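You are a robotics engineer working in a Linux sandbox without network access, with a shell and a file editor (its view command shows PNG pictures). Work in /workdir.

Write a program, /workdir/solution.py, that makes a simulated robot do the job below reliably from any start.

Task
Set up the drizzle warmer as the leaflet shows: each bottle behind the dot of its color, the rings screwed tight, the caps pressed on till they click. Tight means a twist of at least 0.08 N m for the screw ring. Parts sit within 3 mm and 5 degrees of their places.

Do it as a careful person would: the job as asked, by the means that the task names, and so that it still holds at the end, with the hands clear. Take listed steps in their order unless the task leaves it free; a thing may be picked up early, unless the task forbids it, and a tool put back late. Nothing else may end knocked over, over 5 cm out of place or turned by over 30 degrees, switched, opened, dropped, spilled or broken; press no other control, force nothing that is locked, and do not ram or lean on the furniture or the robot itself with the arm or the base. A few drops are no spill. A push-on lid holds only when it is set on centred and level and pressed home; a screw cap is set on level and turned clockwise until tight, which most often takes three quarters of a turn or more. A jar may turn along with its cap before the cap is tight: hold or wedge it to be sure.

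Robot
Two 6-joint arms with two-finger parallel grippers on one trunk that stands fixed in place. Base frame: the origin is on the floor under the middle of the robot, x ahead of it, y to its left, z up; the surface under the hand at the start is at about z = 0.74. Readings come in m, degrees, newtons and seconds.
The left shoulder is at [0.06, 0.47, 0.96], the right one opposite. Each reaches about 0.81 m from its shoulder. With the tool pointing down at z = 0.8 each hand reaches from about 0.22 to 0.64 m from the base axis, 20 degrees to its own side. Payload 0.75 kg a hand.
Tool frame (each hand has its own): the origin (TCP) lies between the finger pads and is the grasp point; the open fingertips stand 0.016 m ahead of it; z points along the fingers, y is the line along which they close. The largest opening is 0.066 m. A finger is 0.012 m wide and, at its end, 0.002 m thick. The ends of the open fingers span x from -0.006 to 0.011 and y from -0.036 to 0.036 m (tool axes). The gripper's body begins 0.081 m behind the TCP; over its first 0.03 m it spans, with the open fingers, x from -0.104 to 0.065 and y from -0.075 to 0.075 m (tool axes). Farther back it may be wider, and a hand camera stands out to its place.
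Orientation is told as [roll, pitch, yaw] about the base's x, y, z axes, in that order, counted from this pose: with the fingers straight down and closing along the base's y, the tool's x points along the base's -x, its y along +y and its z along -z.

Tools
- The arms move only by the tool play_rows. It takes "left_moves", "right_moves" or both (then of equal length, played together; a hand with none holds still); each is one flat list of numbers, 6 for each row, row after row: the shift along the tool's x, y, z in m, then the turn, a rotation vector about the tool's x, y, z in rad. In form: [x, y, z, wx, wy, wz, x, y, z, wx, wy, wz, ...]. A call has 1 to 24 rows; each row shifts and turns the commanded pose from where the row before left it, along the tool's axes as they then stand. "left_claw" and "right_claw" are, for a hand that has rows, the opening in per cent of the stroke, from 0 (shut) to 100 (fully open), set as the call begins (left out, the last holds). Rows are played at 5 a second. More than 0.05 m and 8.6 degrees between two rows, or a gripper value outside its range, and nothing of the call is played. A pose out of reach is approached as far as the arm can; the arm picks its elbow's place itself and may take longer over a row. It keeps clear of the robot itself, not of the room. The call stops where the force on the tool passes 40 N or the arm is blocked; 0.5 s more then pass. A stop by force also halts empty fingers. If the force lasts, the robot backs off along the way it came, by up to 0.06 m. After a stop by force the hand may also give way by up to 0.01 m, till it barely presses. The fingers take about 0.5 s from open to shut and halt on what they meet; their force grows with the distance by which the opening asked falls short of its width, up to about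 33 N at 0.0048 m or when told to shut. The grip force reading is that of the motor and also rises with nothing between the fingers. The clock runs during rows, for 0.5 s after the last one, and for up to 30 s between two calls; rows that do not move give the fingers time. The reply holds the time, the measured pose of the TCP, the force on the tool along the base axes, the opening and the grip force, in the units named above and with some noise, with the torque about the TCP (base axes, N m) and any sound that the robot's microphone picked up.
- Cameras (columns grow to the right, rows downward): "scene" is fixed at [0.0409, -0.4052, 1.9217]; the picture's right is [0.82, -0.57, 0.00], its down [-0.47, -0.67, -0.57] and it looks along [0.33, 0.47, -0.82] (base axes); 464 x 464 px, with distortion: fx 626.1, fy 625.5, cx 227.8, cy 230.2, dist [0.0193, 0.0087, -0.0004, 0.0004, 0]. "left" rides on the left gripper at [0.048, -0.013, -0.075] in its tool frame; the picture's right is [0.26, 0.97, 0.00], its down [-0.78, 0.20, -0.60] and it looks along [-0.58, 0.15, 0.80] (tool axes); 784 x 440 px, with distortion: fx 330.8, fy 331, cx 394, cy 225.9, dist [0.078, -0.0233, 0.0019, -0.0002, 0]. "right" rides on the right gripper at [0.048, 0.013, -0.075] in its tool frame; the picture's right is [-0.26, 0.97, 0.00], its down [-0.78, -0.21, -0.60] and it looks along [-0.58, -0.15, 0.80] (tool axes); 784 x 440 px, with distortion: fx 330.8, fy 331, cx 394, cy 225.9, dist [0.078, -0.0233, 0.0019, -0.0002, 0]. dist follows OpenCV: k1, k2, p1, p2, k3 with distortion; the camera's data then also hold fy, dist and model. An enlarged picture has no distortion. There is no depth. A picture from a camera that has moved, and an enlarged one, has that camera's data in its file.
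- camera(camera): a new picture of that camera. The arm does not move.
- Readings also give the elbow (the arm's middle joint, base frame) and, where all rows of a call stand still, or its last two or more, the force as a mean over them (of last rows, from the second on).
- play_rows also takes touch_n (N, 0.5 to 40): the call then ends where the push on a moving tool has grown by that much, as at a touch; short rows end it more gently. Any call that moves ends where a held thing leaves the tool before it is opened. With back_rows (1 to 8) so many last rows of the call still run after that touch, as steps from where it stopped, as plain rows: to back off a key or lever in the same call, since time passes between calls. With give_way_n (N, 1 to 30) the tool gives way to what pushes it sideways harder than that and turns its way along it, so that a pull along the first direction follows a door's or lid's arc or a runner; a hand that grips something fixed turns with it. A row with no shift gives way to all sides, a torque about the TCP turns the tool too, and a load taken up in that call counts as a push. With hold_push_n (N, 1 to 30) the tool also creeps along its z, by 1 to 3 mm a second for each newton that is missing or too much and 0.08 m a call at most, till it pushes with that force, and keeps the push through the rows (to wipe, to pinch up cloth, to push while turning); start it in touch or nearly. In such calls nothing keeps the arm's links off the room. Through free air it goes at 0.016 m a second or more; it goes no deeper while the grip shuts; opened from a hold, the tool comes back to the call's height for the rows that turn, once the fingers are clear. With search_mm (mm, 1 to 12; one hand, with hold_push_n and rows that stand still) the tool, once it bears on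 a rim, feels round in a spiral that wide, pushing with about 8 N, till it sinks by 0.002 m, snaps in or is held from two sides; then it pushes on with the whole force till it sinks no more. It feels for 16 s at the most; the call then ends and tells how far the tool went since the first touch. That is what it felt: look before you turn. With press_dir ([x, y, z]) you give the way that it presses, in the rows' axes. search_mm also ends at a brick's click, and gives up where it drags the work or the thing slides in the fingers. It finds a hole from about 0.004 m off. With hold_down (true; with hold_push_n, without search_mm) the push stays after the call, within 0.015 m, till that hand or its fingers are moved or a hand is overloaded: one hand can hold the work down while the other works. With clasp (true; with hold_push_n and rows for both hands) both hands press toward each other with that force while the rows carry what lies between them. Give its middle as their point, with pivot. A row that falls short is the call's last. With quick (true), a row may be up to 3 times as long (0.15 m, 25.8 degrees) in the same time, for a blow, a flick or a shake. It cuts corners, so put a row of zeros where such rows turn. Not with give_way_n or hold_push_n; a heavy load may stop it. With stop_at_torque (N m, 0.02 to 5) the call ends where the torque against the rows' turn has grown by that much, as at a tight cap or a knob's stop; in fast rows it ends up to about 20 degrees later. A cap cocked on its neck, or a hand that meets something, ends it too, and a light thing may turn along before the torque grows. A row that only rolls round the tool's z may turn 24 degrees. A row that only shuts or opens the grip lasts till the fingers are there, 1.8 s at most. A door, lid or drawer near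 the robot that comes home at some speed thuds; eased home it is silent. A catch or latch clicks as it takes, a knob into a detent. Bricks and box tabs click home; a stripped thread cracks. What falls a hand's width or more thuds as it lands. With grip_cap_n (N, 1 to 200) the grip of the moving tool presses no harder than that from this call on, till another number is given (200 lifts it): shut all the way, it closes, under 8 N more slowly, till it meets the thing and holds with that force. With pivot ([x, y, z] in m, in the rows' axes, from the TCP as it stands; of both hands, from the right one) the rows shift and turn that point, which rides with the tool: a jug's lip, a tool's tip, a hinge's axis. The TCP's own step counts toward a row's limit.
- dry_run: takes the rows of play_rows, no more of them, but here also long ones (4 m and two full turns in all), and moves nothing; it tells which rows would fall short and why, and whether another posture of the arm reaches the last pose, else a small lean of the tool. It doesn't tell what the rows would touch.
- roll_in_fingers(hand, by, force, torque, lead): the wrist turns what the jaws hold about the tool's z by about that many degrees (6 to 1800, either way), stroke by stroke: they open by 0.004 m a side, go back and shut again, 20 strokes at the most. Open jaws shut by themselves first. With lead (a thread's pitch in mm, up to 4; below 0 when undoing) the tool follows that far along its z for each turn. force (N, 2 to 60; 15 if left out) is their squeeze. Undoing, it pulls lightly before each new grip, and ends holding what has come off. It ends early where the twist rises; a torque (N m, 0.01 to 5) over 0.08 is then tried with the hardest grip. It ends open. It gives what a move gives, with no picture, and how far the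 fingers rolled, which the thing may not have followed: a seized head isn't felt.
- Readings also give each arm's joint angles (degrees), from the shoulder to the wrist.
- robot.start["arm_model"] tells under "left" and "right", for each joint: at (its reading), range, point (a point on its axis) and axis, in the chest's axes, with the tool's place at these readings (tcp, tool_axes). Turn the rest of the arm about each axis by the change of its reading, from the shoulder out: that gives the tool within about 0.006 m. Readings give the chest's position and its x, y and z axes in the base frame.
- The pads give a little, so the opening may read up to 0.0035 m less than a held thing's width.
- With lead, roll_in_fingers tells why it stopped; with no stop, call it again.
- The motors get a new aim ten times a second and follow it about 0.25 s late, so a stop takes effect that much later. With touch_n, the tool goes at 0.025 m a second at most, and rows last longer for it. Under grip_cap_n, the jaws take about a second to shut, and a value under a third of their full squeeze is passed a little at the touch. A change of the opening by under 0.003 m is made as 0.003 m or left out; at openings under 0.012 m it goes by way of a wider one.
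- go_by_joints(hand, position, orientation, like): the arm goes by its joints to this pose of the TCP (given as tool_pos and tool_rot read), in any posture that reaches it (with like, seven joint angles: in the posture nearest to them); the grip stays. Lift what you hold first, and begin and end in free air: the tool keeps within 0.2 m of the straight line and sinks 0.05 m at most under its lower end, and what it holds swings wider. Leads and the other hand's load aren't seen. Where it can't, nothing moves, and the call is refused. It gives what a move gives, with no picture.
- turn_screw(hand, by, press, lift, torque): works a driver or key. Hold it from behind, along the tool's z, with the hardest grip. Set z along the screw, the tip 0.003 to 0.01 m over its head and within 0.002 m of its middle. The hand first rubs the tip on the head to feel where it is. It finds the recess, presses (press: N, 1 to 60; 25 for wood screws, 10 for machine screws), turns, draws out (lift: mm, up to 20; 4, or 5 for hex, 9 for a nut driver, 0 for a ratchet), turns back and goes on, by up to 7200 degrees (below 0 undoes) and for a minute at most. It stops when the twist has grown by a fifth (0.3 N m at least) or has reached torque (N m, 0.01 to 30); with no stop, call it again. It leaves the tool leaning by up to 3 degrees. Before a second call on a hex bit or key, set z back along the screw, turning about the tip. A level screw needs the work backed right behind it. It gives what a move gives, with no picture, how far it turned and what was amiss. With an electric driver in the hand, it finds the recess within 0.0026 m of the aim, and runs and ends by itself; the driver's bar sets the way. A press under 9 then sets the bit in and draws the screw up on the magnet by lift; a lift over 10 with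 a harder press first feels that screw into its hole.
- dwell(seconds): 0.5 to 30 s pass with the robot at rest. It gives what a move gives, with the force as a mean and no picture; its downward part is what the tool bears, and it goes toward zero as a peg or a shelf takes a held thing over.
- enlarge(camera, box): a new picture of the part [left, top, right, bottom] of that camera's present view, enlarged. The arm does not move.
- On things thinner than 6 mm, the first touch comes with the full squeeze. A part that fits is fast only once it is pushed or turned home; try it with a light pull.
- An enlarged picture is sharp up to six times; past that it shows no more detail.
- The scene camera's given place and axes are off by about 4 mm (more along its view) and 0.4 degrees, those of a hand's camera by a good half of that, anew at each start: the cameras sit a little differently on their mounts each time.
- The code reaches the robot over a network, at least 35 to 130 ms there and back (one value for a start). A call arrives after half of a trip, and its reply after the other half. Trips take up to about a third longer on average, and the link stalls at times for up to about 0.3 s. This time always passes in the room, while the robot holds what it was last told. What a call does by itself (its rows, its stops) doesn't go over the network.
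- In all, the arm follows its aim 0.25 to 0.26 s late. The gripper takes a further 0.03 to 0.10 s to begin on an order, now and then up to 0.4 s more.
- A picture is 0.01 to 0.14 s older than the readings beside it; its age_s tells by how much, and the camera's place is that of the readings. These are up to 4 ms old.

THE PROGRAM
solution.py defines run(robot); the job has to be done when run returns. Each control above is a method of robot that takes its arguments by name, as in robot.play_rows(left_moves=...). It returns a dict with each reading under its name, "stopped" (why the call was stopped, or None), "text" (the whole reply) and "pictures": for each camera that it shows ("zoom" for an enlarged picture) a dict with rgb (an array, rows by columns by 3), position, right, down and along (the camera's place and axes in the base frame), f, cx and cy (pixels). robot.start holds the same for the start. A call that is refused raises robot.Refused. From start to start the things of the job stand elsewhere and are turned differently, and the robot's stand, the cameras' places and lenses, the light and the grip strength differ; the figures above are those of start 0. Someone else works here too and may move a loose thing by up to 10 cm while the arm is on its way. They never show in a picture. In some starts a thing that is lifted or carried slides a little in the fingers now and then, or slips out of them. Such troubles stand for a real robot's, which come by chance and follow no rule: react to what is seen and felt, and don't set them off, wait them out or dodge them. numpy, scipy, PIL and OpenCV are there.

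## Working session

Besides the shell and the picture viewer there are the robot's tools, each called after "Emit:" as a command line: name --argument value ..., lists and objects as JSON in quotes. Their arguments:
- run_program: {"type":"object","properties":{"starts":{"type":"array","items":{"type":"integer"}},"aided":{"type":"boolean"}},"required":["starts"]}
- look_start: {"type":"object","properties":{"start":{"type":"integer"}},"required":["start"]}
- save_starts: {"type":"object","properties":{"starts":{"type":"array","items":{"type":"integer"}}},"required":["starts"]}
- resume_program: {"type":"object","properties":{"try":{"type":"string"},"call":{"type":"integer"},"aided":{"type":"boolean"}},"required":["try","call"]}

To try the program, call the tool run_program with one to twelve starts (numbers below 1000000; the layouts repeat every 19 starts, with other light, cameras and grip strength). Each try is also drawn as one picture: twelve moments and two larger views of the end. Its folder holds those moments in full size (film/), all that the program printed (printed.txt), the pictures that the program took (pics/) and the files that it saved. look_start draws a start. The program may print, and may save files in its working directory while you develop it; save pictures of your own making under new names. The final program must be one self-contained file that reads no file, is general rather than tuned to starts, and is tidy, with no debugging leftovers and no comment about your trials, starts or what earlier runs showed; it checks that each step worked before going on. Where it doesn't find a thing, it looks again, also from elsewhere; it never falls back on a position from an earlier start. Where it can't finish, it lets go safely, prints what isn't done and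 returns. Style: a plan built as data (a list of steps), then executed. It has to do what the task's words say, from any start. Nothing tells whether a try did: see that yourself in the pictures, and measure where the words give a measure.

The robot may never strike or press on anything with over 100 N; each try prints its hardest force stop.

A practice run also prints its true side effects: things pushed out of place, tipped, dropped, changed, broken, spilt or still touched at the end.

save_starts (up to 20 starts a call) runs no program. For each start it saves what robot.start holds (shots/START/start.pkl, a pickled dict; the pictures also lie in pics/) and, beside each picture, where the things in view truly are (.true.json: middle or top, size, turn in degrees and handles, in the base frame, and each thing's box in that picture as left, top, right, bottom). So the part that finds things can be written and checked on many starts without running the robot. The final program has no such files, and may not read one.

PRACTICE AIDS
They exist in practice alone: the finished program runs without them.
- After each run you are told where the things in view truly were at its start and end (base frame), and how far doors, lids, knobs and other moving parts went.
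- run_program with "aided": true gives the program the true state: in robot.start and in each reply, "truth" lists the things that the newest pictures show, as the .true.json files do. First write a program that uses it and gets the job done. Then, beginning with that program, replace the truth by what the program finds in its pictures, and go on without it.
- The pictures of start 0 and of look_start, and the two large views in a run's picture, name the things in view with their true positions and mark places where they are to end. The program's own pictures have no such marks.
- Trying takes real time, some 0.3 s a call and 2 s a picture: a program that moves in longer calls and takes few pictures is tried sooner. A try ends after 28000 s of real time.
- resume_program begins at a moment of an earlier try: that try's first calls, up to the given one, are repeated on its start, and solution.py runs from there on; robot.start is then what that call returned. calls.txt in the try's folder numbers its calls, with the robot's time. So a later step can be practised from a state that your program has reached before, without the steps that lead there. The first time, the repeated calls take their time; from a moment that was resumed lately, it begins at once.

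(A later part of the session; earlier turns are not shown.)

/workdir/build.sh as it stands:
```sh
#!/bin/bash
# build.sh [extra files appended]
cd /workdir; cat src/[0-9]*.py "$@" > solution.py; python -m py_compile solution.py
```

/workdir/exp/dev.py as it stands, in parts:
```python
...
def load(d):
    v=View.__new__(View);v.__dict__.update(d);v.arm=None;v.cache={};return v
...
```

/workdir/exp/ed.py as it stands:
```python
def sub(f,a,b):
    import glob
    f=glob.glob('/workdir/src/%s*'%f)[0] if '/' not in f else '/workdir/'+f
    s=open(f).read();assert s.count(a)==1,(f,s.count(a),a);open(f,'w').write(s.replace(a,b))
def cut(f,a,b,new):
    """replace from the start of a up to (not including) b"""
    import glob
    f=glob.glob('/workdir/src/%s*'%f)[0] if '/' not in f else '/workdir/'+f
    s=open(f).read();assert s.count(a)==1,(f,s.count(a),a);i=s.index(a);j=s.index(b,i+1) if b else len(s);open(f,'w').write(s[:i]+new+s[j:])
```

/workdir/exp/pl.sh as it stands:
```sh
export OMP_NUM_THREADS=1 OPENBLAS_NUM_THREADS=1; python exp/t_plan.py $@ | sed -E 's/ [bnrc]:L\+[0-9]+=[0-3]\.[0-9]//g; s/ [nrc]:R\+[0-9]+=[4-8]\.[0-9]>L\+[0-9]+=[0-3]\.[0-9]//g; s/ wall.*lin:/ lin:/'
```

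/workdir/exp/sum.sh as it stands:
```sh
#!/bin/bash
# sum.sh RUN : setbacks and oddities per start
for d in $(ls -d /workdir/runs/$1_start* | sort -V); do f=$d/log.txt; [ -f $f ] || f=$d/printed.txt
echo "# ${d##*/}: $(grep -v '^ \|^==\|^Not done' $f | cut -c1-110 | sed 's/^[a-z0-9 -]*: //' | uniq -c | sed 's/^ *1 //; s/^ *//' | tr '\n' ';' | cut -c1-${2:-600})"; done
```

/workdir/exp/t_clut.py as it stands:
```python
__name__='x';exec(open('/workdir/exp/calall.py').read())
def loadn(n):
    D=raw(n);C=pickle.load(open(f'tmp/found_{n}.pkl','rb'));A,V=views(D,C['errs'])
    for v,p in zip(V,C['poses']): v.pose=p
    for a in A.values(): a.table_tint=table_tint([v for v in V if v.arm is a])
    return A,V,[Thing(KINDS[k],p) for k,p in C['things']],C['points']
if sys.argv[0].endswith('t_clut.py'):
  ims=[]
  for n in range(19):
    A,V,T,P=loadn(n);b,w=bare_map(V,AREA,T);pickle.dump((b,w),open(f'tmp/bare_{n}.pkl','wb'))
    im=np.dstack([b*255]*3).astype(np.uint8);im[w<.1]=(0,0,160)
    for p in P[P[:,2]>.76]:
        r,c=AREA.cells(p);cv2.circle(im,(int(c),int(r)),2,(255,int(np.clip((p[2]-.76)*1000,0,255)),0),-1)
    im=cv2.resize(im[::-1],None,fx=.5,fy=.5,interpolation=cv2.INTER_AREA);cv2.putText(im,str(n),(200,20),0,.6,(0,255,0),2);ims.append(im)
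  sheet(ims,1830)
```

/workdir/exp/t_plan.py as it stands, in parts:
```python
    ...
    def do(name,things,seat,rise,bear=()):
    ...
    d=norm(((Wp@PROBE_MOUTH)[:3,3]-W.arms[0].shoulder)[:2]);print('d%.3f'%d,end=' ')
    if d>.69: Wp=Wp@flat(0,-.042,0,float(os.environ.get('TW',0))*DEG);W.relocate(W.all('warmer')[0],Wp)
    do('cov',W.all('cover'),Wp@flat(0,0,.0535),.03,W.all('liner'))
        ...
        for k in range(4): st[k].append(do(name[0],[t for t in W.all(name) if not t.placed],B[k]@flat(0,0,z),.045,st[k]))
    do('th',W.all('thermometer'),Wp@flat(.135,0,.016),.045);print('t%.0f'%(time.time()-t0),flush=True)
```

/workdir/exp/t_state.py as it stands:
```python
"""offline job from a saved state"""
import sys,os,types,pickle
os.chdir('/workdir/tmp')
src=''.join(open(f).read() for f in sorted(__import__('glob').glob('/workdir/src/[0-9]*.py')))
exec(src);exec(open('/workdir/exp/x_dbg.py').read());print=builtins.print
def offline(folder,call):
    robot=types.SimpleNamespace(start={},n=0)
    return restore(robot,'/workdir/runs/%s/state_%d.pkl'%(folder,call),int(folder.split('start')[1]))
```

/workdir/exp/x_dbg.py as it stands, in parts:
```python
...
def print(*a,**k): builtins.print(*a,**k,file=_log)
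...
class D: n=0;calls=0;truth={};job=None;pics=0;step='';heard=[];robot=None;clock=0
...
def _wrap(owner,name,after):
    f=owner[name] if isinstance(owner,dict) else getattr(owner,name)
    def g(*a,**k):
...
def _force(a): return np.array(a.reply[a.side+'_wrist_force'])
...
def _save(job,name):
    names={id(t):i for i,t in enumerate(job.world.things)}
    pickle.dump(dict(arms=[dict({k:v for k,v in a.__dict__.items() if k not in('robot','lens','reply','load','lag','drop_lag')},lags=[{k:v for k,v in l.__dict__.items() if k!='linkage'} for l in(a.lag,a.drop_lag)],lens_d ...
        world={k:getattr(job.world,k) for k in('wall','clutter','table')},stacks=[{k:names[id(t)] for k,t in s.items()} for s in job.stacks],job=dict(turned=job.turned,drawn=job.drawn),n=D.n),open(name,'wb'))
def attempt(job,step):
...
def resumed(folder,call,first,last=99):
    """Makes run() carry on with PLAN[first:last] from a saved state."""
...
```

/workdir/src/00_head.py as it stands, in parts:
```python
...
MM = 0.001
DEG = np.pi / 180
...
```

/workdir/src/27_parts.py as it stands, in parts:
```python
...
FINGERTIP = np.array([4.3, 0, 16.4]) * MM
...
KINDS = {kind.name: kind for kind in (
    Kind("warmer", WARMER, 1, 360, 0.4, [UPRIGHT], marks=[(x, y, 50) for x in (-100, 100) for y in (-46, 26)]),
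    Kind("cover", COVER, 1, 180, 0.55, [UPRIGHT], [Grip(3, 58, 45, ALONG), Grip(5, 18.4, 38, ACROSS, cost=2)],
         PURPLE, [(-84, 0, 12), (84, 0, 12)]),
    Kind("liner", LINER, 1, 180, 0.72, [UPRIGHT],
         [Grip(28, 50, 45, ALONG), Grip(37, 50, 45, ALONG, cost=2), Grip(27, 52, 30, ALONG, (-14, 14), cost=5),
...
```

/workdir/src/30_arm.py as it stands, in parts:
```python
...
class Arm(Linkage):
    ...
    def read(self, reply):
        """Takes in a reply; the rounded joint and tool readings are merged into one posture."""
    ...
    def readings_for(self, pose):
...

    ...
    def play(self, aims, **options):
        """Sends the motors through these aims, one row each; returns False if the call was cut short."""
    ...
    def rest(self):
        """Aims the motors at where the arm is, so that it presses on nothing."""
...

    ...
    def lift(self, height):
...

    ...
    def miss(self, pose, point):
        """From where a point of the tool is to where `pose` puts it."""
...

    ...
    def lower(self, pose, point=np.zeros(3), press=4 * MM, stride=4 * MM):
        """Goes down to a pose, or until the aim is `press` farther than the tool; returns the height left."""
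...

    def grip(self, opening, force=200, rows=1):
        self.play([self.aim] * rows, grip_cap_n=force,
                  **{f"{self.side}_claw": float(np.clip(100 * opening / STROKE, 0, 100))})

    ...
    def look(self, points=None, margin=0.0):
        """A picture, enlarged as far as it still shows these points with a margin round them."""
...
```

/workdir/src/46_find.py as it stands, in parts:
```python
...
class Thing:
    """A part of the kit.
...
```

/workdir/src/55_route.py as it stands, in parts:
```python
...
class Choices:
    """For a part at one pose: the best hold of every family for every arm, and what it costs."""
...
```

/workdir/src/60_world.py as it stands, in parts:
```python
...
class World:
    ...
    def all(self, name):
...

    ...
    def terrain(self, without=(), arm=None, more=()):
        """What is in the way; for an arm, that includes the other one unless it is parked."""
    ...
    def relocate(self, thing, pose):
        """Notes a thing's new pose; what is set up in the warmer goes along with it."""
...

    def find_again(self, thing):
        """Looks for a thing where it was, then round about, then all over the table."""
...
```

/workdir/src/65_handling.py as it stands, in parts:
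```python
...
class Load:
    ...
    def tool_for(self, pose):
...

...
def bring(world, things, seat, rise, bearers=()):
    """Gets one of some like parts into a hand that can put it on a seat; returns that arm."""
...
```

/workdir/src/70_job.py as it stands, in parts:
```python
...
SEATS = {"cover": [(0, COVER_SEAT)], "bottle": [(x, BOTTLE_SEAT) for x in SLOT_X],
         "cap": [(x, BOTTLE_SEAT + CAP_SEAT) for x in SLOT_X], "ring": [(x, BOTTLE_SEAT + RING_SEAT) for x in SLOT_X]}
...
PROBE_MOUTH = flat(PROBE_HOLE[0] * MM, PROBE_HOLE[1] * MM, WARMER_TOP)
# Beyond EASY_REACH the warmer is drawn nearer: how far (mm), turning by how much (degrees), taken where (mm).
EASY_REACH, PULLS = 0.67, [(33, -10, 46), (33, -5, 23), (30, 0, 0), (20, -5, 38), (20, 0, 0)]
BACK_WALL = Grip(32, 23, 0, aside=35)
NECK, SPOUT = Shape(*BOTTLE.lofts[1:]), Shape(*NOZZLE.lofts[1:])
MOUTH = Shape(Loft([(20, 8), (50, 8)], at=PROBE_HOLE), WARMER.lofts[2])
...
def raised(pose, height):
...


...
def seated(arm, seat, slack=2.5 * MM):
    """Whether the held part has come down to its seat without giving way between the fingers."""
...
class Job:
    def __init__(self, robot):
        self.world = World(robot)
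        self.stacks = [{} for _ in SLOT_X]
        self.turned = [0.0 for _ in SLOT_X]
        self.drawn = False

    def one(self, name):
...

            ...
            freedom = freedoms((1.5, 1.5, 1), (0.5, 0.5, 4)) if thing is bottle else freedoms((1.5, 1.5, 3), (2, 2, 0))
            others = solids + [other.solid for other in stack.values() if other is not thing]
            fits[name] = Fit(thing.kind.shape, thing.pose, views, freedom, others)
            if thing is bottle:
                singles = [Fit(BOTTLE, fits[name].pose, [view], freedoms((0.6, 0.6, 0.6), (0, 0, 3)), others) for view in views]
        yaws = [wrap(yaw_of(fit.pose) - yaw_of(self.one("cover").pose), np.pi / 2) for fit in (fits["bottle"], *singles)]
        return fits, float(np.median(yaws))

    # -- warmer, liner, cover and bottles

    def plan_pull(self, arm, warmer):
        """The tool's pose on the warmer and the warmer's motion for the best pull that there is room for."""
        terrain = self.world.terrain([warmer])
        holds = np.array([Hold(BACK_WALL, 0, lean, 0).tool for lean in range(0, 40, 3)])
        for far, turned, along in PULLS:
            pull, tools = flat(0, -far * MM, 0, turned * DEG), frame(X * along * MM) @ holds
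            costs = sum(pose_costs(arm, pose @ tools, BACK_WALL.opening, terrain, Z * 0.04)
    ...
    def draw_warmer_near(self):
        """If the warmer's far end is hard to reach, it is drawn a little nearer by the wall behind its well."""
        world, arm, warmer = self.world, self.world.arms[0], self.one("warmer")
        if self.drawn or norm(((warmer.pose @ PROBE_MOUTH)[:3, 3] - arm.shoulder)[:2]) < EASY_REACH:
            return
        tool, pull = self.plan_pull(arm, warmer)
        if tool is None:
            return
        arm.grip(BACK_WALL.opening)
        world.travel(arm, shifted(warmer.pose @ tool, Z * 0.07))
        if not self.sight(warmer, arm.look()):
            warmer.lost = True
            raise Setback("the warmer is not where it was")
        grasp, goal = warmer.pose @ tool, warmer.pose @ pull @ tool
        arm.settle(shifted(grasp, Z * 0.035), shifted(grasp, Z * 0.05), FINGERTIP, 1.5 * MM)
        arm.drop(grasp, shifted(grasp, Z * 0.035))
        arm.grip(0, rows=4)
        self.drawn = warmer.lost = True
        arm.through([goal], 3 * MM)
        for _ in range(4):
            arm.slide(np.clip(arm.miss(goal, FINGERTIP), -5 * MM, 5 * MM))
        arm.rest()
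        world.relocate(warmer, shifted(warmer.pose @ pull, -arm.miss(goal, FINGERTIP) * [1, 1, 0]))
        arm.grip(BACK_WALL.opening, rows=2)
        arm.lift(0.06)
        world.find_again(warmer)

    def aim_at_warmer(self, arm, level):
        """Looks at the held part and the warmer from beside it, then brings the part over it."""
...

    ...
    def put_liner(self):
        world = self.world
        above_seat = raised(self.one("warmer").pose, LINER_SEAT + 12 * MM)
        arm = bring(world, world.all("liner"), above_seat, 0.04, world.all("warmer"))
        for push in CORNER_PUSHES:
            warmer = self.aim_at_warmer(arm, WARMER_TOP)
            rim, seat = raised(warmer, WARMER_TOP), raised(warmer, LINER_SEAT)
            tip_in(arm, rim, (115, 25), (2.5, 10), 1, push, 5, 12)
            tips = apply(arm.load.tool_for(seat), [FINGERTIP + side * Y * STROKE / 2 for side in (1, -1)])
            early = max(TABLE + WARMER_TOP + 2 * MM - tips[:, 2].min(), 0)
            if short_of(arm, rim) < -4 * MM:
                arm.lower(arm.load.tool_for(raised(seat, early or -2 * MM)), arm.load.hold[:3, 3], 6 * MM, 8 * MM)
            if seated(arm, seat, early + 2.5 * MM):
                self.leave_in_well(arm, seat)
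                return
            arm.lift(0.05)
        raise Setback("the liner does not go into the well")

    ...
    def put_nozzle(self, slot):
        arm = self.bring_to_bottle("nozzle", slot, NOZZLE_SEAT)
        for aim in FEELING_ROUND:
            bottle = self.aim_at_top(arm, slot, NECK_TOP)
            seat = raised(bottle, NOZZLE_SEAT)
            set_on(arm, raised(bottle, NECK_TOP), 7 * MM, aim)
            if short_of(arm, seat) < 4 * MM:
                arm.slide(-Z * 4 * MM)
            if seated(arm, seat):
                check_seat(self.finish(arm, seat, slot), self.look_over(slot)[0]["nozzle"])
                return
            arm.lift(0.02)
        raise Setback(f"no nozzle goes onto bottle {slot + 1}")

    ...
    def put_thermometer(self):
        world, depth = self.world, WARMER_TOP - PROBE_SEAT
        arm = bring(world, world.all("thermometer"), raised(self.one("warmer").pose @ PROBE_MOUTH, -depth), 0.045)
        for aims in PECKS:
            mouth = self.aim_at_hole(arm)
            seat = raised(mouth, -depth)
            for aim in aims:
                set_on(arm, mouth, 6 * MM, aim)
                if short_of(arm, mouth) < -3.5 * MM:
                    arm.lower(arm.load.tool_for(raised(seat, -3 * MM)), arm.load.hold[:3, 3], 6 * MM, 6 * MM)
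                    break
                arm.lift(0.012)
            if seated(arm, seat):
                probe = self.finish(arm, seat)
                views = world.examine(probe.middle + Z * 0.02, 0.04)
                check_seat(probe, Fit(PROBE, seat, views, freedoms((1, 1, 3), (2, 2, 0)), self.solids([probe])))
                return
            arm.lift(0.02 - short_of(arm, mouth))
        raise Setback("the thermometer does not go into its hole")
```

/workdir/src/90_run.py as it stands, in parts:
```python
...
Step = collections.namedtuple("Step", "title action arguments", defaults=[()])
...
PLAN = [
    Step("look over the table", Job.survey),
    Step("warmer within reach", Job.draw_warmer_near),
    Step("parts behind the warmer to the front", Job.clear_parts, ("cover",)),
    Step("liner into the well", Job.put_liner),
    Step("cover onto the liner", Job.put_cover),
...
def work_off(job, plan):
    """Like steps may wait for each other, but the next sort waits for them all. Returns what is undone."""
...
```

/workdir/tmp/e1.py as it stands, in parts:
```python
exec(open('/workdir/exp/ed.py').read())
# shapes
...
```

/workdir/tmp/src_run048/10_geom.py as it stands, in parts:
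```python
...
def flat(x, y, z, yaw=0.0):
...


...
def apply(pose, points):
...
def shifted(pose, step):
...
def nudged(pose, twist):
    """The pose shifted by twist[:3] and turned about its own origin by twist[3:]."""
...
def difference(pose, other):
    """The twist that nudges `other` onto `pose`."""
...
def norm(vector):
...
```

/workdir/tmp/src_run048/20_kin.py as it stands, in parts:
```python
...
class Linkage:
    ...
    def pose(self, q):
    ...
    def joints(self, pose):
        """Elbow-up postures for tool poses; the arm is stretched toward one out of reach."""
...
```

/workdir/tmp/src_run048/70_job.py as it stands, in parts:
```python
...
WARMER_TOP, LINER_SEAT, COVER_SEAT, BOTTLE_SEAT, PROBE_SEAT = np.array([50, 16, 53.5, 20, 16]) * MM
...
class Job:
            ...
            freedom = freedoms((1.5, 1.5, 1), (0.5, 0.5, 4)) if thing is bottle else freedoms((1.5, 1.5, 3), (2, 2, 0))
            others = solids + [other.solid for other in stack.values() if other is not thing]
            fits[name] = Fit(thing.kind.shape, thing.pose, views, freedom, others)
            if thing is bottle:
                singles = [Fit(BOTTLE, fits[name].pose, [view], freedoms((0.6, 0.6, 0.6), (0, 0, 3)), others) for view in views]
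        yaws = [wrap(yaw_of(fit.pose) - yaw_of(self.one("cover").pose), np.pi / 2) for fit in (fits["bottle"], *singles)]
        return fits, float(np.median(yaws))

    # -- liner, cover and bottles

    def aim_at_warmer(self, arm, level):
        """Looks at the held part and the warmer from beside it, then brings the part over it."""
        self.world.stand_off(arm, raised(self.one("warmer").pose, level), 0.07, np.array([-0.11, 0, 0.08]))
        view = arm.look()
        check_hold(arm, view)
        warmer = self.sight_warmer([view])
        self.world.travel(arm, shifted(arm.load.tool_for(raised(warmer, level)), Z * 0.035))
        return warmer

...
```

Emit:
resume_program --try "048_start15" --call 138 --aided true

```text
start 15: the program ran to its end; ended at 2489 s after 1701 calls; force stops 0; side effects: ww cap1 is still touched; picture: runs/053_start15/film.png
truly, at the start (base frame, m): drizzle warmer middle [0.62, 0.199, 0.765], turned -80.0 degrees; warmer liner middle [0.477, 0.127, 0.763], turned -80.0 degrees; warmer cover middle [0.386, 0.117, 0.746], turned -90.0 degrees; pink candy bottle middle [0.494, 0.369, 0.795], turned -79.0 degrees; piping nozzle middle [0.572, -0.194, 0.756], turned 138.0 degrees; white candy bottle middle [0.342, 0.339, 0.795], turned -23.0 degrees; piping nozzle middle [0.586, -0.04, 0.756], turned -52.0 degrees; chocolate bottle middle [0.494, 0.519, 0.795], turned -119.0 degrees; piping nozzle middle [0.394, -0.032, 0.756], turned 96.0 degrees; blue candy bottle middle [0.36, 0.478, 0.795], turned -52.0 degrees; piping nozzle middle [0.363, -0.21, 0.756], turned 8.0 degrees; candy thermometer middle [0.688, 0.469, 0.749], turned 65.0 degrees; screw ring middle [0.371, -0.1, 0.747], turned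 -68.0 degrees; tip cap middle [0.456, -0.112, 0.749], turned -89.0 degrees; screw ring middle [0.455, -0.059, 0.747], turned -97.0 degrees; tip cap middle [0.498, -0.208, 0.749], turned -101.0 degrees
truly, at the end (base frame, m): drizzle warmer middle [0.619, 0.199, 0.765], turned -80.0 degrees; warmer liner middle [0.633, 0.201, 0.779], turned -80.0 degrees; warmer cover middle [0.633, 0.2, 0.8], turned -80.0 degrees; pink candy bottle middle [0.619, 0.283, 0.815], turned -80.0 degrees; piping nozzle middle [0.633, 0.172, 0.879], turned -171.0 degrees; white candy bottle middle [0.628, 0.228, 0.815], turned 10.0 degrees; piping nozzle middle [0.646, 0.117, 0.878], turned -87.0 degrees; chocolate bottle middle [0.637, 0.173, 0.816], turned -171.0 degrees; piping nozzle middle [0.618, 0.284, 0.878], turned 130.0 degrees; blue candy bottle middle [0.646, 0.117, 0.815], turned -169.0 degrees; piping nozzle middle [0.628, 0.228, 0.878], turned 40.0 degrees; candy thermometer middle [0.688, 0.469, 0.749], turned 65.0 degrees; screw ring middle [0.619, 0.283, 0.86], turned -46.0 degrees; tip cap middle [0.456, -0.112, 0.749], turned -89.0 degrees; screw ring middle [0.628, 0.228, 0.86], turned -113.0 degrees; tip cap middle [0.628, 0.281, 0.935], turned -32.0 degrees
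```

```bash
cd /workdir && head -30 runs/053_start15/log.txt | cut -c1-170; exp/sum.sh 053 1500; python exp/odd.py 053; grep "^==" runs/053_start15/log.txt | cut -c1-70
```

```text
== 1 warmer within reach call 138 t 0 cpu 1 mem 109
     tip [  277.1   470.3  1045.4] open 35.0 F [-0.7 -0.1  0.0] [([0.62, 0.199, 0.765], -80.0, 0)]
    f1 sight warmer sup 0.97 sh 0.11 d [ 0.2  0.6 -0.1] [ 0.0  0.0 -0.0]
    drop miss [-1.6 -2.0 -4.3]
     tip [ 680.2  158.3  775.4] open 28.9 F [ 2.2 -3.2  7.9] [([0.62, 0.199, 0.765], -80.0, 0)]
     tip [ 660.9  155.0  809.1] open 23.0 F [ 22.3 -10.4   4.5] [([0.61, 0.197, 0.779], -80.0, 19)]
     tip [ 660.5  155.0  809.6] open 23.0 F [23.5 -9.0  8.5] [([0.609, 0.197, 0.78], -80.0, 20)]
     tip [ 659.9  155.0  810.0] open 23.0 F [21.4 -7.9 10.4] [([0.609, 0.197, 0.78], -80.0, 20)]
     tip [ 660.1  155.2  809.7] open 23.0 F [21.4 -5.1 13.3] [([0.609, 0.197, 0.78], -80.0, 20)]
     tip [ 660.2  155.2  809.7] open 23.0 F [ 11.2   2.7  17.6] [([0.609, 0.197, 0.779], -80.0, 20)]
     tip [ 660.2  154.6  809.4] open 22.8 F [ 1.3  0.8 -2.6] [([0.609, 0.197, 0.779], -80.0, 19)]
     tip [ 660.1  154.6  809.5] open 34.8 F [ 6.1 -3.4 -2.2] [([0.621, 0.199, 0.765], -80.0, 0)]
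     tip [ 660.1  154.6  871.6] open 34.8 F [ 1.7 -0.5 -8.6] [([0.621, 0.199, 0.765], -80.0, 0)]
     tip [ 492.2   82.9  895.5] open 65.7 F [-12.6  14.1  -3.1] [([0.621, 0.199, 0.765], -80.0, 0)]
    find warmer [(0.93, 0)]
  inspect warmer [ 624.6  201.1  764.9] True [ 636.1  196.2  764.8] lean 0
== 2 parts behind the warmer to the front call 181 t 210 cpu 4 mem 255
== 3 liner into the well call 181 t 210 cpu 5 mem 257
  take liner left [ 479.0  123.1  762.5] lean 0 pitch 30  cost 5.7 -> seat call 181
    f2 take liner sup 0.99 sh 0.61 d [-0.3  1.7 -0.2] [ 0.0  0.0 -0.1]
    took 49.4 off [-1.1  0.0 -0.6]
    f3 check_hold liner sup 0.96 sh 0.72 d [ 0.0 -0.6 -0.0] [-0.1  0.0 -0.2]
    f4 sight warmer sup 0.91 sh 0.32 d [-0.9  1.8 -0.3] [ 0.0  0.0 -0.1]
    drop miss [ 0.1 -2.9  2.9]
    tip_in [ -2.0   1.2 -16.7] [ 0.3  0.2 -0.3] F [-20.4   6.3   1.3]
    lower miss [ 0.3  0.2 -0.5] F [-33.7  12.1  10.9]
    f5 check_hold liner sup 0.96 sh 0.71 d [-0.0 -0.1 -2.0] [-0.2 -0.1  0.6]
    f6 leave_in_well liner sup 0.99 sh 0.57 d [-0.8 -1.6  0.3] [ 0.0 -0.1  0.2]
== 4 cover onto the liner call 226 t 257 cpu 6 mem 256
  take cover left [ 387.8  113.9  746.4] lean 0 pitch 22 * cost 5.0 -> seat call 226
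# 053_start15: Traceback (most recent call last):;<run_path>.Limit: call limit;;calls 1839 clock 2487.3 real 4052;
# start15 10:set_on#2
== 1 warmer within reach call 138 t 0 cpu 1 mem 109
== 2 parts behind the warmer to the front call 181 t 210 cpu 4 mem 255
== 3 liner into the well call 181 t 210 cpu 5 mem 257
== 4 cover onto the liner call 226 t 257 cpu 6 mem 256
== 5 parts behind the bottles to the front call 260 t 291 cpu 8 mem 26
== 6 bottle behind dot 1 call 260 t 291 cpu 10 mem 263
== 7 bottle behind dot 2 call 299 t 333 cpu 11 mem 271
== 8 bottle behind dot 3 call 337 t 373 cpu 12 mem 256
== 9 bottle behind dot 4 call 386 t 426 cpu 13 mem 272
== 10 nozzle onto bottle 1 call 430 t 472 cpu 14 mem 281
== 11 nozzle onto bottle 2 call 481 t 520 cpu 16 mem 252
== 12 nozzle onto bottle 3 call 561 t 604 cpu 20 mem 215
== 13 nozzle onto bottle 4 call 637 t 683 cpu 23 mem 208
== 14 ring screwed tight on bottle 1 call 730 t 777 cpu 27 mem 217
== 15 ring screwed tight on bottle 2 call 910 t 1076 cpu 31 mem 217
== 16 ring screwed tight on bottle 3 call 1075 t 1362 cpu 35 mem 217
== 17 ring screwed tight on bottle 4 call 1352 t 1786 cpu 41 mem 224
== 18 cap pressed onto bottle 1 call 1796 t 2438 cpu 49 mem 217
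```

```bash
cd /workdir; sed -n '/== 16/,/== 18/p' runs/053_start15/log.txt | cut -c1-900; cat > /tmp/a.py <<'EOF'
exec(open('/workdir/exp/t_state.py').read())
job=offline('053_start15',1796);w=job.world;W=w.all('warmer')[0];Wp=W.pose
later=[Thing(KINDS['cap'], Wp @ flat(x * MM, 0, level)) for x, level in SEATS['cap']]
T=w.terrain(w.all('thermometer'),more=later);k=KINDS['thermometer']
p=np.array([k.holds[f].pitch for f in k.families[:,0]])/DEG
for STEEPEST in np.array([53,61,68,76,83,91])*DEG:
  for dz in (0,.005,.01,.015):
    c=Choices(w.arms,k,raised(Wp@PROBE_MOUTH,-.034+dz),T,.045-dz).cost
    print('%.0f'%(STEEPEST/DEG),dz,[(s,'%.0f'%p[i],'%.1f'%c[a,i]) for a,s in enumerate('LR') for i in np.nonzero(np.isfinite(c[a]))[0]])
EOF
python /tmp/a.py
```

```text
== 16 ring screwed tight on bottle 3 call 1075 t 1362 cpu 35 mem 217
  take ring right [532.8 -90.9 747.0] lean 0 pitch 15  cost 8.8 -> [342.5 -25.0 740.0] call 1075
    f88 take ring sup 0.75 sh 1.00 d [ 0.3 -0.4 -0.2] [ 0.0  0.0  0.0]
    took 31.2 off [-0.3  0.0 -0.5]
    f89 check_hold ring sup 0.73 sh 0.84 d [ 0.1  0.1 -0.1] [ 0.2 -0.2 -0.0]
  take ring left [342.5 -25.0 747.0] lean 0 pitch 22  cost 3.9 -> seat call 1099
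    f90 take ring sup 0.66 sh 1.00 d [-1.4  0.7 -0.4] [ 0.0  0.0  0.0]
    took 31.5 off [-0.6  0.0 -0.7]
    f91 check_hold ring sup 0.71 sh 0.80 d [ 0.7 -0.3 -0.9] [ 0.1 -0.0  0.0]
    f92 sight_top nozzle sup 0.63 sh 0.77 d [-0.4 -0.6  0.0] [ 0.0  0.0  0.0]
    drop miss [-0.3 -1.6  3.9]
    settle left [-0.3  1.2 -3.2]
    set_on [  0.8  -0.3 -25.0] F [-4.2  1.6  2.3]
    lower miss [-1.2  0.9 -2.1] F [-0.6  0.4  6.9]
    f93 sight_top spout sup 0.76 sh 0.66 d [-0.3 -0.0  0.1] [ 0.0  0.0  0.0]
    settle left [-1.3  0.6 -2.5]
 2:0.03  9s:0.02 [-0.2  0.2 -2.0] 10:0.04 [ 2.4  2.4  3.9] 9s:0.01 [ 0.1 -0.1  3.2] 10:0.04 [ 1.6  2.1  3.5] 9s:0.01  10:0.04 [ 2.7  1.2  3.3] 9s:0.02  10:0.03 [ 1.8  1.0  2.8] 9s:0.02  10:0.00 [ 2.5  1.8  3.3] 9s:0.01  10:0.03 [ 2.4  2.6  4.4] 9s:0.06 [-0.1  1.0 -2.3] 10:0.01 [ 2.1  1.1  2.0] 9s:0.05  10:0.03 [ 3.9  1.6  2.5] 9s:0.01  10:0.02 [ 2.2  2.4  3.2] 9s:0.00  10:0.00 [ 4.2  3.2  2.6] 9s:0.02  10:0.01 [ 2.6  2.1  1.9] 9s:0.04  10:0.06 [ 3.1  2.8  2.6] 9s:0.01  10:0.04 [ 3.0  2.7  2.8] 9s:0.00  10:0.04 [ 3.8  4.2  2.0] 9s:0.03  10:0.01 [ 5.0  4.1  3.1] 9s:0.03 [ 2.0 -0.5  0.9] 10:0.05 [ 4.5  2.5  3.2] 9s:0.01 [ 1.7  0.1 -1.1] 10:0.00 [ 4.6  3.3  2.5] 9s:0.00  10:0.04 [ 5.1  1.9  1.8] 9s:0.01  10:0.03 [ 4.5  2.1  3.5] 9s:0.01 [ 1.9 -0.6 -0.3] 10:0.03 [ 5.4  2.8  2.6] 9s:0.04 [ 2.3 -1.2  0.6] 10:0.01 [ 4.6  2.1  2.1] 9s:0.03 [ 2.7 -1.5  0.6] 10:0.01 [ 5.3  2.3  3.6] 9s:0.02 [ 2.2 -
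    f94 look_over bottle sup 0.69 sh 0.44 d [-1.2  1.3 -0.4] [-0.0 -0.3  1.6]
    f95 look_over bottle sup 0.70 sh 0.43 d [-0.1  0.1  0.0] [ 0.0  0.0  0.7]
    f96 look_over bottle sup 0.75 sh 0.43 d [ 0.1 -0.1 -0.1] [ 0.0 -0.0 -0.6]
    f97 look_over bottle sup 0.70 sh 0.28 d [ 0.1 -0.1  0.0] [-0.0 -0.0  0.7]
    f98 look_over nozzle sup 0.81 sh 0.55 d [-1.5  0.8 -0.2] [-0.5 -0.9  0.0]
    f99 look_over ring sup 0.73 sh 0.84 d [-1.1  1.4  0.1] [ 0.0 -1.3 -0.0]
    yaw 1.8 of -80.5
      TRUE piping nozzle [0.635, 0.174, 0.879] -169.0 0
      TRUE chocolate bottle [0.635, 0.174, 0.815] -169.0 0
== 17 ring screwed tight on bottle 4 call 1352 t 1786 cpu 41 mem 224
  take ring right [ 591.0 -109.9  747.0] lean 0 pitch 22  cost 14.0 -> [ 385.0   10.0  740.0] call 1352
    f100 take ring sup 0.80 sh 1.00 d [ 0.4 -0.3 -0.1] [ 0.0  0.0  0.0]
    settle left [ 0.9  0.6  0.9]
    took 31.4 off [ 0.3  0.0 -0.5]
    f101 check_hold ring sup 0.70 sh 0.82 d [ 0.2  0.3 -0.1] [ 0.1  0.0 -0.0]
  take ring left [ 385.0   10.0  747.0] lean 0 pitch 38  cost 8.4 -> seat call 1385
    f102 take ring sup 0.74 sh 1.00 d [-1.2 -0.1 -0.6] [ 0.0  0.0  0.0]
    took 31.7 off [ 0.5  0.0  0.3]
    f103 check_hold ring sup 0.80 sh 0.81 d [ 1.0  0.2 -0.6] [ 0.2  0.1  0.0]
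    f104 sight_top nozzle sup 0.81 sh 0.52 d [-2.4  0.6  0.0] [ 0.0  0.0  0.0]
    drop miss [ 0.8 -0.6  4.8]
    settle left [ 0.2  0.7  0.8]
    set_on [  0.3  -0.6 -25.1] F [ 3.0 -1.3  4.0]
    lower miss [ 0.1  0.2 -2.1] F [-10.4   7.7   3.9]
    f105 sight_top spout sup 0.82 sh 0.66 d [ 0.2 -0.2  0.1] [ 0.0  0.0  0.0]
 2:0.13  5s:0.01  6:0.05 [-0.0  2.6 -1.8] 5s:0.04  6:0.05 [ 0.8  1.3 -2.2] 5s:0.05 [ 0.4  2.2 -2.6] 6:0.04 [ 1.2  3.5 -2.8] 5s:0.02  6:0.04 [ 1.0  2.2 -1.3] 5s:0.03 [ 0.5  1.7 -1.3] 6:0.02 [ 0.3  2.0 -2.4] 5s:0.01  6:0.04 [ 1.3  2.2 -1.5] 5s:0.06 [-0.7  1.8 -4.7] 6:0.01 [ 0.9  2.3 -2.3] 5s:0.05 [ 0.5  1.3 -1.6] 6:0.00 [ 0.0  2.0 -2.5] 5s:0.03  6:0.02 [-0.9  1.7 -1.6] 5s:0.06 [-0.5  1.4 -1.7] 6:0.03 [-0.6  1.8 -1.1] 5s:0.02 [-0.3  2.5 -2.2] 6:0.03 [-0.7  1.7 -1.9] 5s:0.00 [-1.3  1.6 -2.3] 6:0.06 [-0.9  0.9 -1.6] 5s:0.08 [-0.8  1.0 -2.4] 6:0.06 [-0.9  1.9 -2.2] 5s:0.04 [-1.0  2.3 -2.9] 6:0.05 [-0.2  1.9 -3.0] 5s:0.06 [-1.4  1.5 -2.6] 6:0.03 [-1.9  2.1 -3.7] 5s:0.01 [-1.3  1.6 -3.0] 6:0.07 [-1.4  1.6 -2.0] 5s:0.04 [-1.6  1.4 -3.1] 6:0.01 [-1.1  2.4 -3.2] 5s:0.01 [-1.7  1.7 -3.2] 6:0.05 [-1.6  2.6 -2.1] 5s:0.09 [-0.9  1.8 -3.0] 6:0.05 [-2.3  0.6 -2.5] 5s:0.03 [-2.4  1.9 -3.5] 6:0.02 [-2.3  1
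    f106 look_over bottle sup 0.63 sh 0.42 d [ 0.0 -0.4 -0.4] [ 0.3 -0.1  1.7]
    f107 look_over bottle sup 0.76 sh 0.40 d [ 0.4 -0.1 -0.2] [-0.0  0.0 -0.3]
    f108 look_over bottle sup 0.74 sh 0.42 d [-0.0  0.1 -0.4] [ 0.0 -0.0 -0.9]
    f109 look_over bottle sup 0.70 sh 0.22 d [-0.1 -0.2  0.1] [ 0.0  0.0  0.7]
    f110 look_over nozzle sup 0.72 sh 0.55 d [-0.5 -1.2 -0.1] [ 0.2  0.4  0.0]
    f111 look_over ring sup 0.72 sh 0.84 d [-0.0 -1.0  0.2] [-0.0 -1.2  0.0]
    yaw 1.5 of -80.5
      TRUE piping nozzle [0.646, 0.117, 0.878] -87.0 0
      TRUE blue candy bottle [0.646, 0.117, 0.815] -169.0 0
== 18 cap pressed onto bottle 1 call 1796 t 2438 cpu 49 mem 217
53 0 []
53 0.005 []
53 0.01 []
53 0.015 [('L', '52', '10.2')]
61 0 []
61 0.005 []
61 0.01 [('L', '-60', '10.0')]
61 0.015 [('L', '-60', '9.9'), ('L', '52', '10.2'), ('L', '60', '9.9')]
68 0 []
68 0.005 []
68 0.01 [('L', '-60', '10.0')]
68 0.015 [('L', '-68', '11.6'), ('L', '-60', '9.9'), ('L', '52', '10.2'), ('L', '60', '9.9'), ('L', '68', '10.6')]
76 0 []
76 0.005 []
76 0.01 [('L', '-60', '10.0')]
76 0.015 [('L', '-68', '11.6'), ('L', '-60', '9.9'), ('L', '52', '10.2'), ('L', '60', '9.9'), ('L', '68', '10.6'), ('L', '75', '12.1')]
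83 0 []
83 0.005 []
83 0.01 [('L', '-60', '10.0')]
83 0.015 [('L', '-68', '11.6'), ('L', '-60', '9.9'), ('L', '52', '10.2'), ('L', '60', '9.9'), ('L', '68', '10.6'), ('L', '75', '12.1')]
91 0 []
91 0.005 []
91 0.01 [('L', '-60', '10.0')]
91 0.015 [('L', '-68', '11.6'), ('L', '-60', '9.9'), ('L', '52', '10.2'), ('L', '60', '9.9'), ('L', '68', '10.6'), ('L', '75', '12.1')]
```

```bash
cd /workdir && python - <<'EOF'
exec(open('exp/ed.py').read())
cut('70','''        arm.grip(0, rows=4)
        self.drawn = warmer.lost = True''','''        arm.lift(0.06)
        world.find_again(warmer)''','''        self.drawn = warmer.lost = True
        arm.drag(goal)
        world.relocate(warmer, shifted(warmer.pose @ pull, -arm.miss(goal, FINGERTIP) * [1, 1, 0]))
''')
sub('70','"""If the warmer\'s far end is hard to reach, it is drawn a little nearer by the wall behind its well."""','"""If the warmer\'s far end is hard to reach, a finger hooked over its back wall draws it a little nearer."""')
sub('30','''    def grip(self, opening, force=200, rows=1):''','''    def drag(self, goal, stride=4 * MM):
        """Goes to a pose against a drag, in short steps that each make up for what the last one fell short."""
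        start, way = self.here, difference(goal, self.here)
        length = norm(way[:3])
        for _ in range(30):
            gone = (self.here - start)[:3, 3] @ way[:3] / length
            ahead = self.readings_for(nudged(start, way * (gone + stride) / length))
            if gone > length - MM or not self.play([self.pose(self.joints(self.aim) + ahead - self.q)]):
                break
        self.rest()

    def grip(self, opening, force=200, rows=1):''')
sub('70','''        world, depth = self.world, WARMER_TOP - PROBE_SEAT
        arm = bring(world, world.all("thermometer"), raised(self.one("warmer").pose @ PROBE_MOUTH, -depth), 0.045)
''','''        """Where the hand has no room to take it all the way down, the stem slides the last bit by itself."""
        world, depth, probes = self.world, WARMER_TOP - PROBE_SEAT, self.world.all("thermometer")
        for early in np.array([0, 8, 16]) * MM:
            goal = raised(self.one("warmer").pose @ PROBE_MOUTH, early - depth)
            if Choices(world.arms, probes[0].kind, goal, world.terrain(probes), 0.045 - early).cost.min() < 8:
                break
        arm = bring(world, probes, goal, 0.045 - early)
''')
sub('70','arm.lower(arm.load.tool_for(raised(seat, -3 * MM)), arm.load.hold[:3, 3], 6 * MM, 6 * MM)','arm.lower(arm.load.tool_for(raised(seat, early or -3 * MM)), arm.load.hold[:3, 3], 6 * MM, 6 * MM)')
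sub('70','''            if seated(arm, seat):
                probe = self.finish''','''            if seated(arm, seat, early + 2.5 * MM):
                probe = self.finish''')
EOF
sed -n '/def draw_warmer_near/,/def aim_at_warmer/p' src/70_job.py; cat > exp/x_r.py <<'EOF'
def _tell(r,a,*x,**k):
    if D.tell:
        a.look();print('     tip',apply(a.here,FINGERTIP)/MM,'over',(a.aim-a.here)[:3,3]/MM,'open %.1f'%(a.opening/MM),'F',_force(a),[(t['centre'],t['yaw'],t['tilt']) for t in D.truth if t['name']=='drizzle warmer'])
D.tell=False
for n in('play','rest','lift'): _wrap(Arm,n,_tell)
def test(job):
    D.tell=True;work_off(job,PLAN[1:2]);D.tell=False
D.more=200
resumed('048_start15',138,test)
EOF
./build.sh exp/x_dbg.py exp/x_r.py
```

```text
    def draw_warmer_near(self):
        """If the warmer's far end is hard to reach, a finger hooked over its back wall draws it a little nearer."""
        world, arm, warmer = self.world, self.world.arms[0], self.one("warmer")
        if self.drawn or norm(((warmer.pose @ PROBE_MOUTH)[:3, 3] - arm.shoulder)[:2]) < EASY_REACH:
            return
        tool, pull = self.plan_pull(arm, warmer)
        if tool is None:
            return
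        arm.grip(BACK_WALL.opening)
        world.travel(arm, shifted(warmer.pose @ tool, Z * 0.07))
        if not self.sight(warmer, arm.look()):
            warmer.lost = True
            raise Setback("the warmer is not where it was")
        grasp, goal = warmer.pose @ tool, warmer.pose @ pull @ tool
        arm.settle(shifted(grasp, Z * 0.035), shifted(grasp, Z * 0.05), FINGERTIP, 1.5 * MM)
        arm.drop(grasp, shifted(grasp, Z * 0.035))
        self.drawn = warmer.lost = True
        arm.drag(goal)
        world.relocate(warmer, shifted(warmer.pose @ pull, -arm.miss(goal, FINGERTIP) * [1, 1, 0]))
        arm.lift(0.06)
        world.find_again(warmer)

    def aim_at_warmer(self, arm, level):
```

Emit:
resume_program --try "048_start15" --call 138 --aided true

```text
start 15: the program ran to its end; ended at 222 s after 77 calls; force stops 0; side effects: none; picture: runs/054_start15/film.png
truly, at the start (base frame, m): drizzle warmer middle [0.62, 0.199, 0.765], turned -80.0 degrees; warmer liner middle [0.477, 0.127, 0.763], turned -80.0 degrees; warmer cover middle [0.386, 0.117, 0.746], turned -90.0 degrees; pink candy bottle middle [0.494, 0.369, 0.795], turned -79.0 degrees; piping nozzle middle [0.572, -0.194, 0.756], turned 138.0 degrees; white candy bottle middle [0.342, 0.339, 0.795], turned -23.0 degrees; piping nozzle middle [0.586, -0.04, 0.756], turned -52.0 degrees; chocolate bottle middle [0.494, 0.519, 0.795], turned -119.0 degrees; piping nozzle middle [0.394, -0.032, 0.756], turned 96.0 degrees; blue candy bottle middle [0.36, 0.478, 0.795], turned -52.0 degrees; piping nozzle middle [0.363, -0.21, 0.756], turned 8.0 degrees; candy thermometer middle [0.688, 0.469, 0.749], turned 65.0 degrees; screw ring middle [0.371,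 -0.1, 0.747], turned -68.0 degrees; tip cap middle [0.456, -0.112, 0.749], turned -89.0 degrees; screw ring middle [0.455, -0.059, 0.747], turned -97.0 degrees; tip cap middle [0.498, -0.208, 0.749], turned -101.0 degrees
truly, at the end (base frame, m): drizzle warmer middle [0.62, 0.199, 0.765], turned -80.0 degrees; warmer liner middle [0.477, 0.127, 0.763], turned -80.0 degrees; warmer cover middle [0.386, 0.117, 0.746], turned -90.0 degrees; pink candy bottle middle [0.494, 0.369, 0.795], turned -79.0 degrees; piping nozzle middle [0.572, -0.194, 0.756], turned 138.0 degrees; white candy bottle middle [0.342, 0.339, 0.795], turned -23.0 degrees; piping nozzle middle [0.586, -0.04, 0.756], turned -52.0 degrees; chocolate bottle middle [0.494, 0.519, 0.795], turned -119.0 degrees; blue candy bottle middle [0.36, 0.478, 0.795], turned -52.0 degrees; piping nozzle middle [0.363, -0.21, 0.756], turned 8.0 degrees; candy thermometer middle [0.688, 0.469, 0.749], turned 65.0 degrees; screw ring middle [0.371, -0.1, 0.747], turned -68.0 degrees; tip cap middle [0.456, -0.112, 0.749], turned -89.0 degrees; screw ring middle [0.455, -0.059, 0.747], turned -97.0 degrees; tip cap middle [0.498, -0.208, 0.749], turned -101.0 degrees; screw ring middle [0.532, -0.086, 0.747], turned -65.0 degrees
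```

```bash
cd /workdir && cut -c1-190 runs/054_start15/log.txt
```

```text
== 1 warmer within reach call 138 t 0 cpu 1 mem 109
     tip [  277.0   470.4  1045.1] over [-2.2  3.2  2.3] open 35.0 F [-0.2  0.3  0.4] [([0.62, 0.199, 0.765], -80.0, 0)]
     tip [ 536.8 -122.8  983.7] over [-0.9  2.2  5.3] open 65.9 F [-14.4 -13.8  -5.5] [([0.62, 0.199, 0.765], -80.0, 0)]
    f1 sight warmer sup 0.99 sh 0.10 d [ 0.1  0.7 -0.0] [ 0.0  0.0 -0.1]
    drop miss [-1.0 -0.8 -4.4]
     tip [ 680.9  157.4  777.1] over [-2.8  5.5  1.5] open 33.8 F [ 19.6 -12.5   5.1] [([0.62, 0.199, 0.765], -80.0, 0)]
     tip [ 678.6  158.7  777.1] over [-4.7  3.7  0.9] open 33.4 F [ 19.0 -11.2   1.9] [([0.62, 0.199, 0.765], -80.0, 0)]
     tip [ 677.1  160.1  777.5] over [-6.8  0.2 -0.3] open 33.3 F [ 23.8 -13.0   1.6] [([0.62, 0.199, 0.765], -80.0, 0)]
     tip [ 676.6  160.4  778.0] over [-9.2 -3.8 -2.1] open 33.3 F [ 24.6 -13.6   4.1] [([0.62, 0.199, 0.765], -80.0, 0)]
     tip [ 676.4  160.3  777.8] over [-12.0  -7.9  -3.7] open 33.1 F [ 4.7  1.2  6.5] [([0.62, 0.199, 0.765], -80.0, 0)]
     tip [ 676.2  160.3  777.9] over [-14.8 -11.9  -5.5] open 33.3 F [17.6 -6.9  5.6] [([0.62, 0.199, 0.765], -80.0, 0)]
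     tip [ 676.5  160.3  778.4] over [-17.9 -16.0  -7.7] open 33.6 F [10.2 -1.9  7.1] [([0.62, 0.199, 0.765], -80.0, 0)]
     tip [ 675.8  160.6  778.5] over [-20.3 -20.2 -10.0] open 33.3 F [ 0.9  6.0  9.8] [([0.62, 0.199, 0.765], -80.0, 0)]
     tip [ 676.1  160.1  778.5] over [-23.4 -24.0 -12.4] open 33.1 F [  4.4   4.3  10.4] [([0.62, 0.199, 0.765], -80.0, 0)]
     tip [ 676.1  159.7  778.8] over [-26.5 -27.4 -14.9] open 33.1 F [18.4 -4.7 12.3] [([0.62, 0.199, 0.765], -80.0, 0)]
     tip [ 676.1  159.6  778.7] over [-29.5 -30.8 -17.4] open 32.7 F [14.7 -1.3 13.6] [([0.62, 0.199, 0.765], -80.0, 0)]
     tip [ 676.1  159.6  778.5] over [-32.8 -34.3 -19.7] open 32.9 F [-3.6 13.3 16.4] [([0.62, 0.199, 0.765], -80.0, 0)]
     tip [ 676.0  159.7  778.4] over [-35.9 -37.6 -21.9] open 32.7 F [16.6 -0.2 15.6] [([0.62, 0.199, 0.765], -80.0, 0)]
     tip [ 676.0  159.8  778.4] over [-39.2 -41.2 -24.2] open 32.7 F [  9.3   5.7  18.0] [([0.62, 0.199, 0.765], -80.0, 0)]
     tip [ 675.8  160.2  778.2] over [-42.2 -45.0 -26.2] open 32.5 F [  6.4   8.1  18.6] [([0.62, 0.199, 0.765], -80.0, 0)]
     tip [ 675.2  160.4  778.0] over [-44.9 -49.0 -28.1] open 32.1 F [  3.1  12.0  18.9] [([0.62, 0.199, 0.765], -80.0, 0)]
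     tip [ 675.5  160.2  778.0] over [-48.3 -52.9 -30.0] open 31.9 F [  3.3  12.2  20.5] [([0.62, 0.199, 0.765], -80.0, 0)]
     tip [ 675.8  159.2  778.0] over [-51.9 -55.8 -31.9] open 31.7 F [ 21.5   1.0  20.2] [([0.62, 0.199, 0.765], -80.0, 0)]
     tip [ 675.9  159.3  778.0] over [-55.4 -58.7 -33.7] open 31.7 F [ 21.1   1.1  22.1] [([0.62, 0.199, 0.765], -80.0, 0)]
    ! 193 left stopped in row 1 (left hand): the arm was blocked (hand on something outside); the command
     tip [ 676.6  159.7  779.0] over [-0.2  6.9 -0.6] open 34.6 F [-4.8  2.7  0.6] [([0.62, 0.199, 0.765], -80.0, 0)]
     tip [ 676.7  159.6  779.2] over [  4.6   3.6  19.4] open 35.0 F [ 13.9 -10.5  -3.5] [([0.62, 0.199, 0.765], -80.0, 0)]
     tip [ 677.1  158.5  840.8] over [  5.0   4.1  34.2] open 35.0 F [ 17.7 -13.0  -4.9] [([0.62, 0.199, 0.765], -80.0, 0)]
     tip [ 677.1  158.5  840.8] over [  5.0   4.1  34.2] open 35.0 F [ 17.7 -13.0  -4.9] [([0.62, 0.199, 0.765], -80.0, 0)]
     tip [ 483.8  126.5  901.8] over [  0.2   5.5  20.0] open 65.9 F [ 14.6 -13.0  -1.4] [([0.62, 0.199, 0.765], -80.0, 0)]
     tip [ 523.1  340.5  897.8] over [-1.9  3.5  2.3] open 65.9 F [ 1.2  0.1  5.0] [([0.62, 0.199, 0.765], -80.0, 0)]
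     tip [ 524.9  340.9  939.6] over [-0.0  4.1 19.6] open 65.9 F [ 1.4 -0.5 -5.8] [([0.62, 0.199, 0.765], -80.0, 0)]
     tip [ 605.2  381.0  897.0] over [-1.5  4.3  4.1] open 65.9 F [-6.8  0.8  1.8] [([0.62, 0.199, 0.765], -80.0, 0)]
    find warmer [(0.92, 0)]
  inspect warmer [ 641.1  206.1  765.0] True [ 635.2  196.2  764.7] lean 0
calls 215 clock 221.5 real 58
```

```bash
cd /workdir; python - <<'EOF'
exec(open('exp/ed.py').read())
cut('70','# Beyond EASY_REACH','NECK, SPOUT','')
cut('70','    # -- warmer, liner, cover and bottles','    def aim_at_warmer(','    # -- liner, cover and bottles\n\n')
sub('70','        self.drawn = False\n','')
cut('30','    def drag(self','    def grip(self','')
sub('90','''    Step("warmer within reach", Job.draw_warmer_near),
''','')
sub('exp/x_dbg.py','job=dict(turned=job.turned,drawn=job.drawn)','job=dict(turned=job.turned)')
sub('exp/t_plan.py',"if d>.69:","if d>9:")
sub('exp/t_plan.py',"do('th',W.all('thermometer'),Wp@flat(.135,0,.016),.045);","""
    for e in(0,.008,.016):
        if Choices(W.arms,KINDS['thermometer'],Wp@flat(.135,0,.016+e),W.terrain(W.all('thermometer')),.045-e).cost.min()<8: break
    do('th%d'%(e/MM),W.all('thermometer'),Wp@flat(.135,0,.016+e),.045-e);""")
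EOF
sed -i 's/^    $//' exp/t_plan.py; cat exp/x_short.py; bash exp/pl.sh 2 15 13 1
```

```text
del PLAN[4:]
2 lin:L+7/52*=6.7 d0.680 cov:L+15/18*=4.7 b:L+30=4.5 n:R+38=12.6>L+30=3.9 r:R+22=10.1>L+30=4.4 c:R+38=11.7>L+22=2.9 c:R-38=13.2>L+30=4.2 th0:L-82=11.0>R+45=6.6 t15
15 lin:L+30=5.7 d0.723 cov:L+22/18*=5.2 b:L+38=7.6 n:R+30=13.8>L+38=6.9 r:L+22=4.0 r:R+15=9.0>L+30=4.2 r:R+22=14.2>L+38=8.6 c:R+38=11.9>L+30=3.9 c:R-68=16.6>L-38=10.0 th16:L-128=inf t18
13 lin:L+7=4.0 d0.661 cov:L-7=2.9 r:L-30=6.6 r:R+30=9.5>L+22=2.2 c:R+30=9.2>L+22=2.3 th0:L+105=12.5>L+45=6.0 t18
1 lin:L+0=0.6 d0.653 cov:L+0/18*=2.5 r:L+22=4.7 c:R-45=11.9>L+22=1.9 th0:L-90=9.4>R+38=4.3 t19
```

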